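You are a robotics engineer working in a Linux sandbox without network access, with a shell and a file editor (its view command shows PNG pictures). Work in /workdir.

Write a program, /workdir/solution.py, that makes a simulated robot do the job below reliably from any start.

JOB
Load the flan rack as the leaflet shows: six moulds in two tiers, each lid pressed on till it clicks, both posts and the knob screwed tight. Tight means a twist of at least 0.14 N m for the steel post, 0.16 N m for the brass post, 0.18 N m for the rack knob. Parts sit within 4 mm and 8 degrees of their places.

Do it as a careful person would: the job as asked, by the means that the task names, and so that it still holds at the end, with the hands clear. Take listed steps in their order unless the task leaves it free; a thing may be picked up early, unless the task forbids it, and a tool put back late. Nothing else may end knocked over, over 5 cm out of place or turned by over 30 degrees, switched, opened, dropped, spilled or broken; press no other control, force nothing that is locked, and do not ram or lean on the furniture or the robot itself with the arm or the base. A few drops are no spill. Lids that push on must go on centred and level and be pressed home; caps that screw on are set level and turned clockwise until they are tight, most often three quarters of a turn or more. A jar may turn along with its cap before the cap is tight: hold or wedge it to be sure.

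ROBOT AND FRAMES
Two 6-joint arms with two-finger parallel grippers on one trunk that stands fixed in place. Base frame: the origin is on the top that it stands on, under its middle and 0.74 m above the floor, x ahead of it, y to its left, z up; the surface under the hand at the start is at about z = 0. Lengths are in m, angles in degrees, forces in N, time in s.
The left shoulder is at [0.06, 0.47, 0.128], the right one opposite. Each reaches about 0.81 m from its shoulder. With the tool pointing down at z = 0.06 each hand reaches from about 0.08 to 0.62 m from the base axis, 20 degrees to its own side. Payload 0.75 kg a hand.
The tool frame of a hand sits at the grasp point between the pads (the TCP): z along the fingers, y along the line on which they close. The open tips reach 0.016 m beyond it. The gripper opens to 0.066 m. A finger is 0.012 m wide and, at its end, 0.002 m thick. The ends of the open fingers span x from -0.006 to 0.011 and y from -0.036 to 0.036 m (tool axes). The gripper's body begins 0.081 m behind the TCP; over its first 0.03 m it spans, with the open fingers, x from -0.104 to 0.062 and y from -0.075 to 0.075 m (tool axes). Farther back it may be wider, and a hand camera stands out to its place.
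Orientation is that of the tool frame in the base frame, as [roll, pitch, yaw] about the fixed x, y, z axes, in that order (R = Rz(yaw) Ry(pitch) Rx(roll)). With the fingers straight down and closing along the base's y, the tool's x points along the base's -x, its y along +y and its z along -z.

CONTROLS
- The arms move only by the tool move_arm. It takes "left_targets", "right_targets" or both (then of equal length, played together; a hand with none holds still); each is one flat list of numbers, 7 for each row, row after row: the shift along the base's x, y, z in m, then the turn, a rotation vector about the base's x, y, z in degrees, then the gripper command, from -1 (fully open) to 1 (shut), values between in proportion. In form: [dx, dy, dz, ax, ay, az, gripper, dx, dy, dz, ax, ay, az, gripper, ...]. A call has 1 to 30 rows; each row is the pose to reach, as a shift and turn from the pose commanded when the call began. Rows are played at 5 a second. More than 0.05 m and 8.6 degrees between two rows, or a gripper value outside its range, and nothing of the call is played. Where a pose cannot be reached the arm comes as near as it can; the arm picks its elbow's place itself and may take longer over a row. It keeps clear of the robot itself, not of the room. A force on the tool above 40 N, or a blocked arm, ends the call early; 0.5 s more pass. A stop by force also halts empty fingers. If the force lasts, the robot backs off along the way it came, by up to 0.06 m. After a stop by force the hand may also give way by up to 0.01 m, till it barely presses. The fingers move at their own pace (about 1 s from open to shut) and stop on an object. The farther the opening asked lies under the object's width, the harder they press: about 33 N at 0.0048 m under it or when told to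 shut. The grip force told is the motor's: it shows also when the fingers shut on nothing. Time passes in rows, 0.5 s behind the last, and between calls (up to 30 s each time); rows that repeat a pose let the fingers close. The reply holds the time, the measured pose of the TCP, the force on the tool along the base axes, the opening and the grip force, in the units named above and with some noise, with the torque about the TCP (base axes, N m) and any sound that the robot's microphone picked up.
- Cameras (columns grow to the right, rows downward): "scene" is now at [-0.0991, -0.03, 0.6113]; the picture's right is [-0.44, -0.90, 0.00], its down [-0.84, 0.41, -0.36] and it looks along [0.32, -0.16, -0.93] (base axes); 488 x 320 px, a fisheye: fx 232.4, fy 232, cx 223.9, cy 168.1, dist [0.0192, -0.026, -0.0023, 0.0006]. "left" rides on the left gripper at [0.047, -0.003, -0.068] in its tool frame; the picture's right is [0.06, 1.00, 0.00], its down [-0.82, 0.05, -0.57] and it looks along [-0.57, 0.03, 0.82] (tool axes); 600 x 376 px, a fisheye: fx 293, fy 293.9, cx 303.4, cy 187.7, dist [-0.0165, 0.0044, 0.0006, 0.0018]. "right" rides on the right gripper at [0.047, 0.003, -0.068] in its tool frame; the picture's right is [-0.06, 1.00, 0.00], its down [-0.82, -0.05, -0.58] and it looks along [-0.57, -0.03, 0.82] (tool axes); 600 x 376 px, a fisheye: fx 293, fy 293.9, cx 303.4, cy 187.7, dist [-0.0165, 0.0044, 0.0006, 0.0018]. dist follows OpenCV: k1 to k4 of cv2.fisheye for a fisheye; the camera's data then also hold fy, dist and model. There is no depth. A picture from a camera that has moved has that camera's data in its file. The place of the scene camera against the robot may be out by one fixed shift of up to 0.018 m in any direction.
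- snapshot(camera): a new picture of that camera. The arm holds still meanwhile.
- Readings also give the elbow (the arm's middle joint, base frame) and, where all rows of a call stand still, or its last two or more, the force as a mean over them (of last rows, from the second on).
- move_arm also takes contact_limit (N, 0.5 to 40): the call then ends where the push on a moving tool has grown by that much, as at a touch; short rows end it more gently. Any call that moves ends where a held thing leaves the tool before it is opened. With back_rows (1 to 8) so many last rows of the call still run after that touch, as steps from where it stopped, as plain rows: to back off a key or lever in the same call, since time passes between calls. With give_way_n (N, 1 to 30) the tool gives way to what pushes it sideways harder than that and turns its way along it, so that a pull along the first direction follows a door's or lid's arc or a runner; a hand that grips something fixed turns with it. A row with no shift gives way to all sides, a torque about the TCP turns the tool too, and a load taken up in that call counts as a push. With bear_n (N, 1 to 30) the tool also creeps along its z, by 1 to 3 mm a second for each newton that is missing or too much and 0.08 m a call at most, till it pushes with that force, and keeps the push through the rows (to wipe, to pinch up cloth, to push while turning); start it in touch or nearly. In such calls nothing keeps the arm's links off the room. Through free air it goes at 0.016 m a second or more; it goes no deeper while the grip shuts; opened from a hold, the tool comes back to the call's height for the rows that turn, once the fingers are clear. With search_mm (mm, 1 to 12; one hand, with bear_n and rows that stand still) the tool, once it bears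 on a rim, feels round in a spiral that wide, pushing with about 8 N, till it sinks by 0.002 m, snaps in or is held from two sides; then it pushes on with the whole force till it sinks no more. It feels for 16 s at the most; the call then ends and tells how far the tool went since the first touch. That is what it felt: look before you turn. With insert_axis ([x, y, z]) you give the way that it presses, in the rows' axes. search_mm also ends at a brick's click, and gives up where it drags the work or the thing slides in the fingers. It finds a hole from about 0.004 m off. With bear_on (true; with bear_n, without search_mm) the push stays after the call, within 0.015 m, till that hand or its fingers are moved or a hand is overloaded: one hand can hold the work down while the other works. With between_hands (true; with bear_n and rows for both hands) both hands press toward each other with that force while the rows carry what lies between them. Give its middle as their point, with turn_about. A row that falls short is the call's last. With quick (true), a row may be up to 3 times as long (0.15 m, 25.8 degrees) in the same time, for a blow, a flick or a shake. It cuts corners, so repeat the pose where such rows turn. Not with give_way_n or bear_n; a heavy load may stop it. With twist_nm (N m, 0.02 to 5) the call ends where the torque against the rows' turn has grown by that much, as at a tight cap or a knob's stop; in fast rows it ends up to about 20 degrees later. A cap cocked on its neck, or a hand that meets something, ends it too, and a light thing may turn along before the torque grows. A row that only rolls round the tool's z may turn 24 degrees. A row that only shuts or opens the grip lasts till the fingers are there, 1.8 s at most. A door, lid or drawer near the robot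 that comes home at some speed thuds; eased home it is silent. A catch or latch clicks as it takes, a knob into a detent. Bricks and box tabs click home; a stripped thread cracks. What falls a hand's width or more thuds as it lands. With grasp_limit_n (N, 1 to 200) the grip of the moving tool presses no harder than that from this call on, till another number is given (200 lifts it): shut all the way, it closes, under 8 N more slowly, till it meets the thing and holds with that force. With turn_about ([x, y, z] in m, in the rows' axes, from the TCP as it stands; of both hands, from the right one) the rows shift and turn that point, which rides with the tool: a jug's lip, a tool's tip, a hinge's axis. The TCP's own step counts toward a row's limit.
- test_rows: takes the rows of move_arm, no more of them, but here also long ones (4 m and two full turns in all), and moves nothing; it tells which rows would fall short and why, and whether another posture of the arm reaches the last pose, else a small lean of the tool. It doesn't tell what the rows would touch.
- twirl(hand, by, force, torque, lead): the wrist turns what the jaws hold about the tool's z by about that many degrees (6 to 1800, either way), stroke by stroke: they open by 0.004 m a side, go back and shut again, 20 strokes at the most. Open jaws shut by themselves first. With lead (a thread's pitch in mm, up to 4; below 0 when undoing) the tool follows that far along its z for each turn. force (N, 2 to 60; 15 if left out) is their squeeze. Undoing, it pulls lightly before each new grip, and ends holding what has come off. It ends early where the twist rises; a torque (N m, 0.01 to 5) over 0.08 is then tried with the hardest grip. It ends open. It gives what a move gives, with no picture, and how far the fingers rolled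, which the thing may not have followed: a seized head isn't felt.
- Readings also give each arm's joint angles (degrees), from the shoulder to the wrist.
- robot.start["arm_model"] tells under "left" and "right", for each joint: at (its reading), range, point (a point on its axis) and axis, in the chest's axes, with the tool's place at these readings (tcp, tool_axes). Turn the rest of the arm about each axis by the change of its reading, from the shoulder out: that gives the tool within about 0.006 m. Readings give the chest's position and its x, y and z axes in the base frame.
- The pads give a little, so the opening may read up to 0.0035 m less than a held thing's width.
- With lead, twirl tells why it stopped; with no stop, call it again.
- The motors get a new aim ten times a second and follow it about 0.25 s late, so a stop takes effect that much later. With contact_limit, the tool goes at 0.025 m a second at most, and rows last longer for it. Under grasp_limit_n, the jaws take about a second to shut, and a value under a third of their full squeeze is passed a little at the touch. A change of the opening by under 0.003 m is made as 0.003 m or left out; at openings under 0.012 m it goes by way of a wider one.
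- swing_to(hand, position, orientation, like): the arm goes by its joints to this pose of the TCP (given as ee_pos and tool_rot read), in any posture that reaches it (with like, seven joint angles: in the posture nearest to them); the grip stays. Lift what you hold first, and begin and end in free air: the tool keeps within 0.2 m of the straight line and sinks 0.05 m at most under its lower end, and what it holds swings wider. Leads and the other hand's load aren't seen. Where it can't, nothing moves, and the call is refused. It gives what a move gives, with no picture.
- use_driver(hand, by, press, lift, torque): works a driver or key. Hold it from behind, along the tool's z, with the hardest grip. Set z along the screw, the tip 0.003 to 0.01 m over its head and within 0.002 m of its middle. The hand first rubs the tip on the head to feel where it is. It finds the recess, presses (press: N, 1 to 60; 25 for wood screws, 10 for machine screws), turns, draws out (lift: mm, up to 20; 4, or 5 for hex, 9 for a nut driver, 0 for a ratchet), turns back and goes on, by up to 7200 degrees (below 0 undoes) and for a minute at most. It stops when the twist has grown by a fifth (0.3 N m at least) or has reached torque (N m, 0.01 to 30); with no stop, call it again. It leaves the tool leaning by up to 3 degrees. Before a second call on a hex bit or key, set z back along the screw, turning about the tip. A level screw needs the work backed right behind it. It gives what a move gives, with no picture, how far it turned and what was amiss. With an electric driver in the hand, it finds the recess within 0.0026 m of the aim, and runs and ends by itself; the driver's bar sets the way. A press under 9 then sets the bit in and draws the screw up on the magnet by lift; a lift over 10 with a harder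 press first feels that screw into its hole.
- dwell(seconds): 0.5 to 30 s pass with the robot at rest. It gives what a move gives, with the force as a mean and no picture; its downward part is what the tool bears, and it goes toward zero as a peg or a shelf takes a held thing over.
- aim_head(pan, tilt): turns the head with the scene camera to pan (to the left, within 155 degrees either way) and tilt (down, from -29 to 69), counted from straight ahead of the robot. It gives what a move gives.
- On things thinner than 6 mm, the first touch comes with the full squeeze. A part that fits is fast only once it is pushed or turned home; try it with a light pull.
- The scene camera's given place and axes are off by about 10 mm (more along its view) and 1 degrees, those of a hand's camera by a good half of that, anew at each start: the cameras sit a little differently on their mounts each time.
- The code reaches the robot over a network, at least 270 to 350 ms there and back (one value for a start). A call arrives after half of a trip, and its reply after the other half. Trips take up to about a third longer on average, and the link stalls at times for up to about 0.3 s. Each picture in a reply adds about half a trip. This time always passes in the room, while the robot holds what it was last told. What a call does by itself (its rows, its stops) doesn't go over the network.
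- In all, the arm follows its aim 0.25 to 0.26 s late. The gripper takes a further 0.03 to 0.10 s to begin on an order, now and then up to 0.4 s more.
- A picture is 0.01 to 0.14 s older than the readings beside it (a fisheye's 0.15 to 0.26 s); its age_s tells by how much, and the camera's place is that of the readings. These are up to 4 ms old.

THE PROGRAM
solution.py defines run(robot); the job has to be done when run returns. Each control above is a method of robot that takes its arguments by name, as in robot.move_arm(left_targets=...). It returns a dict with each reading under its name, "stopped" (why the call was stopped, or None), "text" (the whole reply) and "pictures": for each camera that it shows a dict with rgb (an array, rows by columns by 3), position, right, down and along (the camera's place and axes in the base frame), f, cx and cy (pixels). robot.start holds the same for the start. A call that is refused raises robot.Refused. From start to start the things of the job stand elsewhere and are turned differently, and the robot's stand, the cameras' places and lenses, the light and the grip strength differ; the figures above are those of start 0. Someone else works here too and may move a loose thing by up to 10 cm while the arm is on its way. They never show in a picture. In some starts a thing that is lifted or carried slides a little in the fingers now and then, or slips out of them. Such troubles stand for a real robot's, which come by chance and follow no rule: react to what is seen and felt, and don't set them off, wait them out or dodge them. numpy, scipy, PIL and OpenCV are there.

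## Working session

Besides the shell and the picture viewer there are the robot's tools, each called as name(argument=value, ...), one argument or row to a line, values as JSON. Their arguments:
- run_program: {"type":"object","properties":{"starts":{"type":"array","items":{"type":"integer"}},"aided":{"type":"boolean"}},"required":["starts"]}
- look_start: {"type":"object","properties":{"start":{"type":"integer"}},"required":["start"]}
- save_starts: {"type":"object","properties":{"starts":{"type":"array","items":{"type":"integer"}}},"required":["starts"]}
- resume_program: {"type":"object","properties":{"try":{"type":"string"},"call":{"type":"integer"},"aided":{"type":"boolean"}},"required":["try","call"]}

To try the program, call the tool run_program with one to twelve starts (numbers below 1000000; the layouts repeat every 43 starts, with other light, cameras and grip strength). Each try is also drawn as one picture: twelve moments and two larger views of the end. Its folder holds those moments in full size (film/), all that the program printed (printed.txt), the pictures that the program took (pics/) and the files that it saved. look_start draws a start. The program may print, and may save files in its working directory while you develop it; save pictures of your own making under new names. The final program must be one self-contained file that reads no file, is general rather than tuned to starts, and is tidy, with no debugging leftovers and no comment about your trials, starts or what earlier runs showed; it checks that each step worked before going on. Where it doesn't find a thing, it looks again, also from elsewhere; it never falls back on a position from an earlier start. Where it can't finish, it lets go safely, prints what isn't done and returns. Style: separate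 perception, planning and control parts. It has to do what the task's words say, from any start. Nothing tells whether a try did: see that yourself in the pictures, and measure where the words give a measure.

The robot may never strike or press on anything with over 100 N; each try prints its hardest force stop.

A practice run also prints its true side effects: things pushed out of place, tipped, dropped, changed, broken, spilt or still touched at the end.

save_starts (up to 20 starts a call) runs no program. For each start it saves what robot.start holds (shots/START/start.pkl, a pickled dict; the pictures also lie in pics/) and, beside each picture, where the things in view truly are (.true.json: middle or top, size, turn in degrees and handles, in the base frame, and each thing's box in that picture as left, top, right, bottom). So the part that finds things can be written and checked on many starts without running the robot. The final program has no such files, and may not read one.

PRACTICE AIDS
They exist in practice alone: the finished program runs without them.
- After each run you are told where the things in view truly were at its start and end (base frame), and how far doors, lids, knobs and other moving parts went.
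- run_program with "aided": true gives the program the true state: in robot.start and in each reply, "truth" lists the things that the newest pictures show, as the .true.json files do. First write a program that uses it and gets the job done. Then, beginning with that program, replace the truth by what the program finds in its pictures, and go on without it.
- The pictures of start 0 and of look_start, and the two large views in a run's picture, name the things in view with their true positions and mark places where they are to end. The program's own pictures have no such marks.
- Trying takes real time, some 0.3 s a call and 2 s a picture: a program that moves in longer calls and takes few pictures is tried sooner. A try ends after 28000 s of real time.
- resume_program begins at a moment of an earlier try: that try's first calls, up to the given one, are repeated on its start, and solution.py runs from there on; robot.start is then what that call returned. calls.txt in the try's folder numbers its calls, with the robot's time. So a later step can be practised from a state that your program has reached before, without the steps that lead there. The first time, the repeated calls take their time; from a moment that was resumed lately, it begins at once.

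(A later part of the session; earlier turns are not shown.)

```bash
cd /workdir && wc -l src/*.py && cat src/g_job.py
```

```text
   185 src/a_geometry.py
   169 src/b_picture.py
   341 src/c_parts.py
   590 src/d_search.py
   267 src/e_plan.py
   302 src/f_arm.py
   644 src/g_job.py
  2498 total


# ======================================================================================
# The job
# ======================================================================================
TIER = [MOULD] * 3 + [LID] * 3
LEAFLET = TIER + [STEEL, SHELF, BRASS] + TIER + [COVER, KNOB]
PATIENCE = 20
STAGING_REACH = 0.53
SURE = 0.35
TWIST_MARGIN = 0.03
THREAD_PLAY = 14 * MM


class Job:
    """Knows where the rack and the loose parts are, and works through the leaflet."""

    def __init__(self, robot):
        self.arms = [Arm(robot, 'left'), Arm(robot, 'right')]
        self.shoulders = [arm.kin.shoulder for arm in self.arms]
        self.rack = self.ground = self.slack = None
        self.loose, self.missed, self.doubts, self.fixed, self.surveys = [], [], [], TRUNK, 0

    # ---------------------------------------------------------------- getting about
    def obstacles(self, without=None):
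        things = self.loose + (self.rack.parts if self.rack else [])
        held = [arm.held for arm in self.arms]
        return np.vstack([self.fixed, part_obstacles(t for t in things if t is not without and t not in held)])

    def go(self, arm, goal, avoiding=()):
        for stop in waypoints(arm.tool, goal):
            arm.follow(route(arm.kin, arm.tool, stop, arm.points(), np.vstack([self.obstacles(), *avoiding])))

    def park(self, arm):
        goal = park_pose(arm.kin)
        if np.linalg.norm(step_between(arm.tool, goal)[:3]) > 30 * MM:
            self.go(arm, goal)

    def travel(self, arm, goal, avoiding=()):
        for other in self.arms:
            if other is not arm:
                self.park(other)
        self.go(arm, goal, avoiding)

    # ---------------------------------------------------------------- finding things
    def overview(self):
        pictures = []
        for arm in self.arms:
            arm.aim_fingers(FULL_GAP)
            for tool in overview_poses(arm.kin, self.surveys):
                self.travel(arm, tool)
                pictures.append(arm.look())
        self.surveys += 1
        return pictures

    def pinned(self, pictures):
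        return [arm.pin(picture) for arm in self.arms for picture in pictures if picture.camera == arm.side]

    def circle_plate(self, arm, kind, place):
        """Sightings of a plate from several sides."""
        sightings = []
        for tool in calibration_poses(arm.kin, place):
            if arm.kin.stretch(tool) < arm.kin.longest:
                self.travel(arm, tool)
                picture = arm.look()
                fit = sight_plate(picture, kind, place)
                if fit.support > 0.5:
                    sightings.append((picture.joints, inverse(fit.pose) @ picture.pose))
                    place = fit.pose[:3, 3] * [1, 1, 0]
        if len(sightings) < 4:
            raise Trouble('the %s does not show well enough' % kind.name)
        return sightings

    def prepare(self):
        """Calibrate the arms, one on the base and one on the shelf, and take stock of the table."""
        for arm in self.arms:
            arm.draw_in()
        pictures = self.overview()
        for arm in self.arms:
            own = [picture for picture in pictures if picture.camera == arm.side]
            arm.mount = finger_mount(own, arm.kin, arm.offsets)
        places = find_plates(self.pinned(pictures))
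        arms = sorted(self.arms, key=lambda arm: flat_distance(arm.kin.shoulder, places[0])
                      - flat_distance(arm.kin.shoulder, places[1]))
        plates = [Thing(kind, upright(place)) for kind, place in zip((BASE, SHELF), places)]
        sightings = [self.circle_plate(arm, plate.kind, plate.position) for arm, plate in zip(arms, plates)]
        mounts = [arm.mount for arm in arms]
        for _ in range(2):
            ground = Ground(self.pinned(pictures), plates)
            for arm, plate, seen, mount in zip(arms, plates, sightings, mounts):
                arm.offsets, arm.mount, plate.pose = solve_calibration(
                    arm.kin, mount, seen, ground.level(plate.position, PLATE_RADIUS))
        base = plates[0]
        second = best_sighting([picture for picture in self.pinned(pictures) if picture.camera == arms[1].side],
                               base.position, partial(sight_plate, kind=BASE, near=base.position))
        if second.support < 0.5:
            raise Trouble('the %s hand does not see the base' % arms[1].side)
        turns = shoulder_errors([arm.kin.shoulder for arm in arms], [base.pose, second.pose])
        for arm, turn in zip(arms, turns):
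            arm.offsets[0] += turn * arm.kin.swing
        base.pose = upright(arms[0].kin.shoulder, turns[0]) @ pose(-arms[0].kin.shoulder) @ base.pose
        self.rack = Rack(base)
        self.note_stock(pictures)

    def astray(self):
        """The parts that lie on the rack, but not in their places."""
        return [thing for thing in self.loose if self.rack.bears(thing)]

    def out_of_order(self, thing):
        return self.rack.bears(thing) or lies(thing.pose)

    def note_stock(self, pictures):
        """Find the loose parts. A plate that is missing is looked for on top of the other things."""
        known = self.astray()
        self.ground, found = take_stock(self.pinned(pictures), self.rack.parts + known, self.shoulders, self.missed)
        for kind in {SHELF, COVER} - {thing.kind for thing in self.rack.parts + known + found}:
            hide_things(self.pinned(pictures), [thing for thing in found if thing.kind.period])
            fit = search_propped_plate(pictures, kind)
            if fit.support > 0.55:
                known.append(Thing(kind, fit.pose))
                self.ground, found = take_stock(pictures, self.rack.parts + known, self.shoulders, self.missed)
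        self.loose, self.fixed = known + found, ground_obstacles(self.ground)

    def survey(self):
        """Look over the whole table again. The rack is taken to be where it was while a part lies across it."""
        pictures = self.overview()
        fit = best_sighting(pictures, self.rack.base.position,
                            partial(search_rack, rack=self.rack, blockers=solids_of(self.astray())))
        if fit.support > SURE and not self.astray():
            self.note_rack(fit.pose)
        self.note_stock(pictures)
        if fit.support < SURE and not self.astray():
            raise Trouble('the rack is not in view')

    def others(self, thing):
        return solids_of(other for other in self.loose + self.rack.parts if other is not thing)

    def note_pose(self, thing, fit):
        if fit.support < SURE:
            self.loose.remove(thing)
            self.missed.append(thing)
            raise Trouble('the %s is not where it was seen' % thing.kind.name)
        thing.pose = at_rest(fit.pose, (2 if thing.kind.period else 4) * DEG)

    def refind(self, arm, thing, within):
        """Update the pose of a loose thing from a new picture."""
        tilt = (8 if self.rack.bears(thing) else 0.4) * DEG
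        self.note_pose(thing, sight_loose(arm.look(), thing, within, self.others(thing), tilt))

    def refind_lying_post(self, arm, post):
        """Update the pose of a lying post from pictures taken from several sides."""
        place, pictures = post.extent[0], []
        for tool in views_round(arm.kin, place, self.obstacles()):
            self.travel(arm, tool)
            pictures.append(arm.look())
        if not pictures:
            raise Trouble('there is no place from which to see the %s' % post.kind.name)
        hide_things(pictures, [thing for thing in self.loose + self.rack.parts if thing is not post])
        self.note_pose(post, search_lying_post(pictures, post.kind, Grid(place - 0.12, place + 0.12)))

    def approach(self, move, target, into_seat):
        """Look at the thing from near by. Gives the move that suits what shows; None if the choice no longer holds."""
        arm, thing, axis = move.arm, move.thing, move.thing.pose[:3, 2]
        arm.aim_fingers(FULL_GAP)
        if thing.is_lying_post:
            self.refind_lying_post(arm, thing)
        else:
            anywhere_near = part_obstacles([thing]) + [0, 0, 0.1, 0, 0]
            self.travel(arm, viewpoint(arm.kin, thing, thing.pose @ move.grasp, self.obstacles()), [anywhere_near])
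            self.refind(arm, thing, 30 * MM)
        if thing.pose[:3, 2] @ axis < np.cos(35 * DEG):
            return None
        return plan_move(arm, thing, target, self.obstacles(thing), into_seat)

    def note_rack(self, seen):
        """Note where the rack is. A plate on top that shows turned may have turned alone, and is to be put on anew."""
        top, turn = self.rack.parts[-1], yaw_of(inverse(self.rack.base.pose) @ seen)
        self.rack.move_to(seen)
        if top.kind in (SHELF, COVER) and abs(wrap(turn, top.kind.period)) > 3 * DEG:
            self.loose.append(self.rack.parts.pop())
            self.rack.move_to(turned(seen, -turn))
            raise Trouble('the %s has turned' % top.kind.name)

    def see_rack(self, picture, blockers=()):
        """The base's pose as this picture shows it."""
        fit = sight_rack(picture, self.rack, [*blockers, *solids_of(
            thing for thing in self.loose if all(thing is not arm.held for arm in self.arms))])
        if fit.support < SURE:
            raise Trouble('the rack is not where it was seen')
        return fit.pose

    def see_hold(self, arm, picture):
        """Note how the held thing sits in the fingers now; tells whether that shows."""
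        fit = sight_held(picture, arm.held.kind, arm.tool, arm.hold)
        if not arm.grips(arm.held.kind):
            raise Trouble('the %s has left the hand' % arm.held.kind.name)
        if fit.support > SURE:
            arm.hold = inverse(arm.tool) @ fit.pose
        return fit.support > SURE

    def preview(self, move, seat):
        """Look at the seat with the empty hand, turned as it will be when it brings the part; gives the seat as seen."""
        arm, kind = move.arm, move.thing.kind
        arm.aim_fingers(FULL_GAP)
        tool = raised(turned(self.rack.base.pose @ seat, move.turn) @ move.grasp, kind.entry)
        self.hover(arm, tool, lift_needed(tool[None], hand_points(FULL_GAP), self.obstacles(), 4 * MM)[0])
        picture = arm.look()
        self.note_rack(self.see_rack(picture))
        if kind is not LID:
            return seat
        mould = self.rack.open_mould()
        fit = sight_seated_mould(picture, mould.pose, self.others(mould))
        if fit.support < SURE:
            raise Trouble('the mould that is to get its lid does not show')
        mould.pose = fit.pose
        return self.rack.seat(kind)

    # ---------------------------------------------------------------- choosing
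    def best_move(self, things, target, into_seat):
        return cheapest(plan_move(arm, thing, target, self.obstacles(thing), into_seat)
                        for thing in things for arm in self.arms)

    def spots_for(self, thing, arm):
        """Free places on the table, near the thing and well within this arm's reach."""
        others = [other for other in self.loose + self.rack.parts if other is not thing]
        size = max(thing.kind.radius, thing.kind.height / 2)
        return free_spots(self.ground, others, size, [thing.position, arm.kin.shoulder], 0.3)

    def rescue(self, thing):
        """The move that puts a part back on the table, and its place there.

        That is upright, unless the part lies pointing a way in which it is awkward to stand up.
        """
        obstacles, plans = self.obstacles(thing), []
        homeless = lies(thing.pose) or self.rack.bears(Thing(thing.kind, thing.home))
        for arm in self.arms:
            for spot in self.spots_for(thing, arm) if homeless else [thing.home]:
                move = plan_move(arm, thing, spot, obstacles, False)
                plans += [(move, spot)] if move else []
                plans += plan_turning(arm, thing, spot, obstacles) if lies(thing.pose) else []
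        if not plans:
            self.missed.append(thing)
            raise Trouble('neither hand can set the %s right' % thing.kind.name)
        return min(plans, key=lambda plan: plan[0].cost)

    def choose(self, kind, target):
        """The next move for a part of this kind, and the spot on the table for it, unless it goes to its seat.

        A part that is astray or lies is set right first; one that the wrong hand reaches is put ready for the other.
        """
        for thing in self.loose:
            if self.out_of_order(thing):
                return self.rescue(thing)
        things = [thing for thing in self.loose if thing.kind is kind]
        things = [thing for thing in things if thing.staged] or things
        if not things:
            self.missed.clear()
            raise Trouble('no %s is in view' % kind.name)
        direct = self.best_move(things, target, True)
        if direct and (things[0].staged or tilt_of(-direct.grasp) < 9 * DEG):
            return direct, None
        spots = free_spots(self.ground, self.loose + self.rack.parts, kind.radius, self.shoulders, STAGING_REACH)
        second = self.best_move([Thing(kind, spot) for spot in spots], target, True)
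        first = second and self.best_move(things, second.thing.pose, False)
        if first and (not direct or first.cost + second.cost + STAGING_COST < direct.cost):
            return first, second.thing.pose
        if not direct:
            raise Trouble('neither hand can bring the %s to its place' % kind.name)
        return direct, None

    # ---------------------------------------------------------------- taking and putting
    def grasp(self, arm, thing, grasp):
        """From over the thing, bring the fingers round it and shut them."""
        kind, tool = thing.kind, thing.pose @ grasp
        arm.shunned.append(tool)
        arm.move(raised(tool, thing.clear - 5 * MM), 10 * MM)
        arm.settle(tool, tolerance=1.5 * MM)
        arm.move(tool, 10 * MM)
        arm.centre(tool)
        if np.linalg.norm(step_between(arm.tool, tool)[:3]) > 5 * MM:
            raise Trouble('the fingers do not get round the %s' % kind.name)
        arm.hold = inverse(arm.tool) @ thing.pose
        arm.hold[1, 3] -= apply(arm.hold, kind.tips * UP)[1]
        arm.shut(kind.squeeze)
        if not arm.grips(kind):
            raise Trouble('the fingers have not got the %s' % kind.name)
        arm.shunned.pop()

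    def take(self, move):
        """Pick up the thing that the hand has come near to."""
        arm, thing, kind = move.arm, move.thing, move.thing.kind
        arm.aim_fingers(kind.opening)
        self.travel(arm, raised(thing.pose @ move.grasp, thing.clear))
        if not thing.is_lying_post:
            self.refind(arm, thing, 0)
< truncated lines 305-314 >
...."""
        poses = [raised(tool, height + extra) for extra in (HOVER, 10 * MM, 6 * MM)]
        self.travel(arm, next((p for p in poses if arm.kin.stretch(p) < arm.kin.longest - MM), poses[-1]))

    def release(self, arm, thing):
        """Open the fingers and raise them straight up till they are clear of the thing."""
        arm.open(thing.kind.opening)
        rise = thing.extent[1, 2] + 8 * MM - apply(arm.tool, TIP)[2]
        if rise > 0:
            arm.lift(rise)

    def lay_down(self, arm):
        """Put the held thing on the table: at its home, if the way in which it sits in the fingers allows that."""
        thing = arm.held
        thing.home = plan_laying(arm, self.spots_for(thing, arm), self.obstacles())
        self.hover(arm, thing.home @ inverse(arm.hold), 8 * MM)
        if not lies(thing.pose) and not lies(thing.home):
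            self.see_hold(arm, arm.look())
        tool = thing.home @ inverse(arm.hold)
        arm.move(raised(tool, 5 * MM), 6 * MM)
        arm.move(raised(tool, -3 * MM), 2 * MM, touching=True)
        thing.pose = thing.home
        self.release(arm, thing)

    def enter(self, arm, kind, tool, reach):
        """Dip the part in the fingers into the mouth of its seat; tells whether it has gone in.

        Where it lands on the rim, it is lifted and tried again, first in the same spot, then around it.
        """
        foot, drop = arm.hold[:3, 3], min(kind.entry - kind.rest, 6 * MM)
        mouth = raised(tool, kind.entry)

        def height():
            return apply(arm.tool, foot)[2] - apply(mouth, foot)[2]

        arm.move(arm.before_dip(mouth, foot, 5 * MM), 6 * MM)
        arm.sounds.clear()
        rim, depth = -np.inf, max(arm.give(foot, 9), 7 * MM)
        for shift in [np.zeros(3)] * 2 + list(reach * heading(np.array([0, 180, 120, 300, 60, 240]) * DEG)):
            arm.settle(pose(shift) @ mouth, foot, arm.dip_way(foot))
            arm.dip(foot, -depth - height(), depth + 2 * MM)
            if kind is LID and height() > -drop:
                arm.press(10)
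            rim = max(rim, height())
            if arm.clicked() or height() < max(-0.5 * drop, rim - 0.7 * drop):
                return True
            arm.dip(foot, 5 * MM - height(), 2.5 * MM)
        return False

    def sink(self, arm, kind, tool):
        """Lower the part, which has entered its seat, all the way."""
        def height():
            return step_between(tool, arm.tool)[2] - kind.rest

        foot = arm.hold[:3, 3]
        depth = max(arm.give(foot, 4), 4 * MM)
        if kind.period:
            arm.move(raised(tool, -2 * MM), 2.5 * MM, touching=True)
        if height() > 0.5 * MM:
            arm.dip(foot, -depth - height(), depth + 1.5 * MM)
        if not -8 * MM < height() < (6 if kind.period else 3.5) * MM:
            raise Trouble('the %s does not go into its seat' % kind.name)

    def line_up(self, arm, seat):
        """Bring the held part over its seat and take a last look; gives the tool's pose that seats it."""
        kind = arm.held.kind
        self.hover(arm, self.rack.base.pose @ seat @ inverse(arm.hold), kind.entry)
        picture = arm.look()
        if not self.see_hold(arm, picture):
            raise Trouble('the %s does not sit right in the hand' % kind.name)
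        if not kind.period:
            base = self.see_rack(picture, Thing(kind, arm.tool @ arm.hold).solids())
            if kind is not LID:
                self.note_rack(base)
            elif flat_distance(base[:3, 3], self.rack.base.position) > 5 * MM:
                raise Trouble('the rack has moved')
        return self.rack.base.pose @ seat @ inverse(arm.hold)

    def on_stud(self, arm, seat):
        """Whether a picture, too, shows the part in the fingers down on its stud."""
        kind, picture = arm.held.kind, arm.look()
        if not self.see_hold(arm, picture):
            return False
        self.note_rack(self.see_rack(picture, Thing(kind, arm.tool @ arm.hold).solids()))
        off = (inverse(self.rack.base.pose @ seat) @ arm.tool @ arm.hold)[:3, 3]
        return np.hypot(*off[:2]) < 3 * MM and off[2] < kind.entry - 2.5 * MM

    def insert(self, arm, seat):
        """Put the held part into its seat."""
        thing, kind = arm.held, arm.held.kind
        for reach in (1.4 * MM, 2.2 * MM, 3 * MM):
            tool = self.line_up(arm, seat)
            if self.enter(arm, kind, tool, reach):
                self.sink(arm, kind, tool)
                if not kind.twist or self.on_stud(arm, seat):
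                    thing.pose = self.rack.base.pose @ seat
                    return
                arm.lift(kind.entry, pace=5 * MM)
        raise Trouble('the %s does not find its way in' % kind.name)

    def press_home(self, arm):
        """Let go of the lid, so that it lies level, and press beside its knob till it clicks."""
        arm.open(LID.width + 6 * MM)
        for force in (22, 27, 32):
            if arm.clicked():
                return
            try:
                arm.press(force)
            except Trouble:
                arm.relax()
        if not arm.clicked():
            raise Trouble('the lid does not click')

    def sits_right(self, arm, thing, seat):
        """Look at a part that has been put in its seat, note where it is, and tell whether that will do."""
        kind = thing.kind
        arm.aim_fingers(FULL_GAP)
        self.travel(arm, viewpoint(arm.kin, thing, arm.tool, self.obstacles()))
        picture = arm.look()
        if not kind.period:
            self.note_rack(self.see_rack(picture))
        place = self.rack.base.pose @ seat
        fit = sight_placed(picture, kind, place, self.others(thing))
        if fit.support < SURE:
            raise Trouble('the %s does not show in its place' % kind.name)
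        off = inverse(place) @ fit.pose
        thing.pose = upright(fit.pose[:3, 3], yaw_of(fit.pose))
        return (np.hypot(*off[:2, 3]) < (6 if kind.period else 5) * MM and abs(off[2, 3]) < 4 * MM
                and tilt_of(off) < 5 * DEG and abs(yaw_of(off)) < 2.5 * DEG)

    def reseat(self, move, seat):
        """Take a part that sits askew, lift it a little and set it down in its place."""
        arm, thing, kind = move.arm, move.thing, move.thing.kind
        arm.aim_fingers(kind.opening)
        self.travel(arm, raised(thing.pose @ move.grasp, kind.clear))
        self.grasp(arm, thing, move.grasp)
        if kind.period:
            tool = self.rack.base.pose @ seat @ inverse(arm.hold)
            arm.lift(4 * MM, pace=5 * MM)
            arm.move(raised(tool, 4 * MM), 5 * MM)
            self.sink(arm, kind, tool)
        else:
            arm.held = thing
            arm.lift(MOULD.entry + 6 * MM, pace=5 * MM)
            self.insert(arm, seat)
        self.release(arm, thing)

    def inspect(self, move, seat):
        """Make sure that the part sits in its seat, setting it right if need be."""
        thing = move.thing
        for _ in range(2):
            if self.sits_right(move.arm, thing, seat):
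                break
            self.reseat(move, seat)
        else:
            if not self.sits_right(move.arm, thing, seat):
                raise Trouble('the %s does not sit in its place' % thing.kind.name)
        place = self.rack.base.pose @ seat
        thing.pose = turned(place, yaw_of(inverse(place) @ thing.pose))

    def add(self, kind):
        """Put the next part on the rack, or bring it a stage nearer."""
        seat = self.rack.seat(kind)
        move, spot = self.choose(kind, self.rack.base.pose @ seat)
        tool = move.thing.pose @ move.grasp
        try:
            if spot is None:
                self.put_on(move, seat)
            else:
                self.put_ready(move, spot)
        except Trouble:
            move.arm.shunned.append(tool)
            raise

    def put_ready(self, move, spot):
        """Take the thing and stand it on this spot of the table."""
        move = self.approach(move, spot, False)
        if move is None:
            return
        move.thing.staged, move.thing.home = not self.out_of_order(move.thing), turned(spot, move.turn)
        self.take(move)
        self.lay_down(move.arm)

    def put_on(self, move, seat):
        """Take the thing and put it in its seat on the rack."""
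        seat = self.preview(move, seat)
        move = self.approach(move, self.rack.base.pose @ seat, True)
        if move is None:
            return
        arm, thing, kind, seat = move.arm, move.thing, move.thing.kind, turned(seat, move.turn)
        thing.home = thing.pose
        self.take(move)
        self.insert(arm, seat)
        if kind.twist:
            arm.held, self.slack = None, arm
        elif kind is LID:
            self.press_home(arm)
            self.release(arm, thing)
            try:
                self.inspect(move, seat)
            except Trouble as trouble:
                self.doubts.append('a lid has clicked, but %s' % trouble)
                self.clear_hands()
                thing.pose = self.rack.base.pose @ seat
        else:
            self.release(arm, thing)
            self.inspect(move, seat)
        self.loose.remove(thing)
        self.rack.parts.append(thing)

    # ---------------------------------------------------------------- screwing
    def start_thread(self, arm, thing):
        """Turn the part, which is still in the fingers, so that its thread takes, and let go of it."""
        arm.swivel(arm.hold[:3, 3], min(arm.roll_left(1), 150 * DEG))
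        arm.open(thing.kind.width + THREAD_PLAY, bearing_on=True)

    def back_to_thread(self, arm, thing):
        """After a trouble, come over the part that is being screwed on. If it has gone, it is to be put on again."""
        kind = thing.kind
        arm.aim_fingers(kind.width + THREAD_PLAY)
        tool = upright(thing.position) @ grasp_of(kind, arm.kin.azimuth(thing.position), 0)
        self.travel(arm, raised(tool, kind.rest + kind.clear))
        try:
            self.see_thread(arm, thing, kind.rest / 2)
        except Trouble:
            self.rack.parts.remove(thing)
            self.slack = None
            raise

    def see_thread(self, arm, thing, height):
        """Look at the part that is being screwed on; gives its height over its seat."""
        fit = sight(arm.look(), thing.kind, raised(thing.pose, height), tilt=DEG)
        if fit.support < SURE:
            raise Trouble('the %s does not show on its stud' % thing.kind.name)
        shift = (apply(fit.pose, thing.kind.tips * UP) - thing.position) * [1, 1, 0]
        self.rack.move_to(pose(shift) @ self.rack.base.pose)
        return fit.pose[2, 3] - thing.position[2]

    def regrip(self, arm, thing, height, squeeze):
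        """Roll the open fingers back and take the part on the wrist's axis; gives its height over its seat."""
        for share in (1 / 3, 1 / 2, 1):
            arm.roll(-share * arm.roll_left(-1))
            arm.idle_twists.append(-arm.twist)
        height = self.see_thread(arm, thing, height)
        arm.centre(raised(upright(thing.position) @ grasp_of(thing.kind, tool_yaw(arm.tool), 0), height))
        arm.shut(squeeze)
        if not arm.grips(thing.kind):
            raise Trouble('the fingers have not got the %s' % thing.kind.name)
        return height

    def tighten(self):
        """Screw the last part down, stroke by stroke, till it bears its twist.

        The knob's twist passes through both posts, so they get as much. The steel post gets more still,
        and a second stroke, lest it give way later and turn the shelf.
        """
        arm, thing = self.slack, self.rack.parts[-1]
        kind, height, squeeze, borne = thing.kind, thing.kind.rest, thing.kind.squeeze, 0.0
        goal = KNOB.twist + TWIST_MARGIN * (3 if kind is STEEL else 1)
        if arm.grips(kind):
            self.start_thread(arm, thing)
        else:
            self.back_to_thread(arm, thing)
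        arm.move(raised(upright(thing.position) @ grasp_of(kind, tool_yaw(arm.tool), 0), height), 5 * MM)
        for _ in range(14):
            height = self.regrip(arm, thing, height, squeeze)
            earlier, borne = borne, arm.wind(goal, snug=borne > 0)
            if borne >= kind.twist + TWIST_MARGIN and (kind is not STEEL or earlier > arm.SNUG):
                self.slack = None
                self.release(arm, thing)
                return
            if borne > arm.SNUG:
                squeeze = min(1.25 * squeeze, 50)
            arm.open(kind.width + THREAD_PLAY)
        raise Trouble('the %s does not come tight' % kind.name)

    # ---------------------------------------------------------------- the whole
    def clear_hands(self):
        """Put down what is held and bring the hands up."""
        for arm in self.arms:
            if arm.held and arm.grips(arm.held.kind):
                self.rise(arm)
                self.lay_down(arm)
            if arm.grip > 0.99:
                arm.open(min(arm.gap + 14 * MM, FULL_GAP))
            self.rise(arm)

    def rise(self, arm):
        if not arm.aim_known:
            arm.relax()
        height = lift_needed(arm.tool[None], arm.points(), self.obstacles(), 15 * MM)[0]
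        if height > 0:
            arm.lift(height)

    def undone(self):
        placed = len(self.rack.parts) - 1 if self.rack else 0
        tighten = ['tighten the ' + self.rack.parts[-1].kind.name] if self.slack else []
        return tighten + ['put on a ' + kind.name for kind in LEAFLET[placed:]]

    def step(self):
        if self.rack is None:
            self.prepare()
        elif self.slack:
            self.tighten()
        else:
            self.add(LEAFLET[len(self.rack.parts) - 1])

    def work(self):
        """Go step by step. After any trouble, clear the hands and look over the table before trying again.

        It is also looked over while parts are unaccounted for, since they might be in the way.
        """
        in_vain, fewest, in_order = 0, len(LEAFLET), True
        while self.undone() and in_vain < PATIENCE:
            try:
                if not in_order:
                    self.clear_hands()
                    if self.rack:
                        self.survey()
                self.step()
                in_order = self.slack or len(self.loose + self.rack.parts) > sum(STOCK.values())
            except Trouble as trouble:
                print('Trouble: %s.' % trouble)
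                in_order = False
            left = len(self.undone())
            in_vain, fewest = (0, left) if left < fewest else (in_vain + 1, fewest)
        try:
            self.clear_hands()
            for arm in self.arms:
                self.park(arm)
        except Trouble as trouble:
            print('Trouble: %s.' % trouble)


def run(robot):
    job = Job(robot)
    job.work()
    for doubt in job.doubts:
        print('Not sure: %s.' % doubt)
    print('Not done: %s.' % ', '.join(job.undone()) if job.undone() else 'The rack is loaded.')
```

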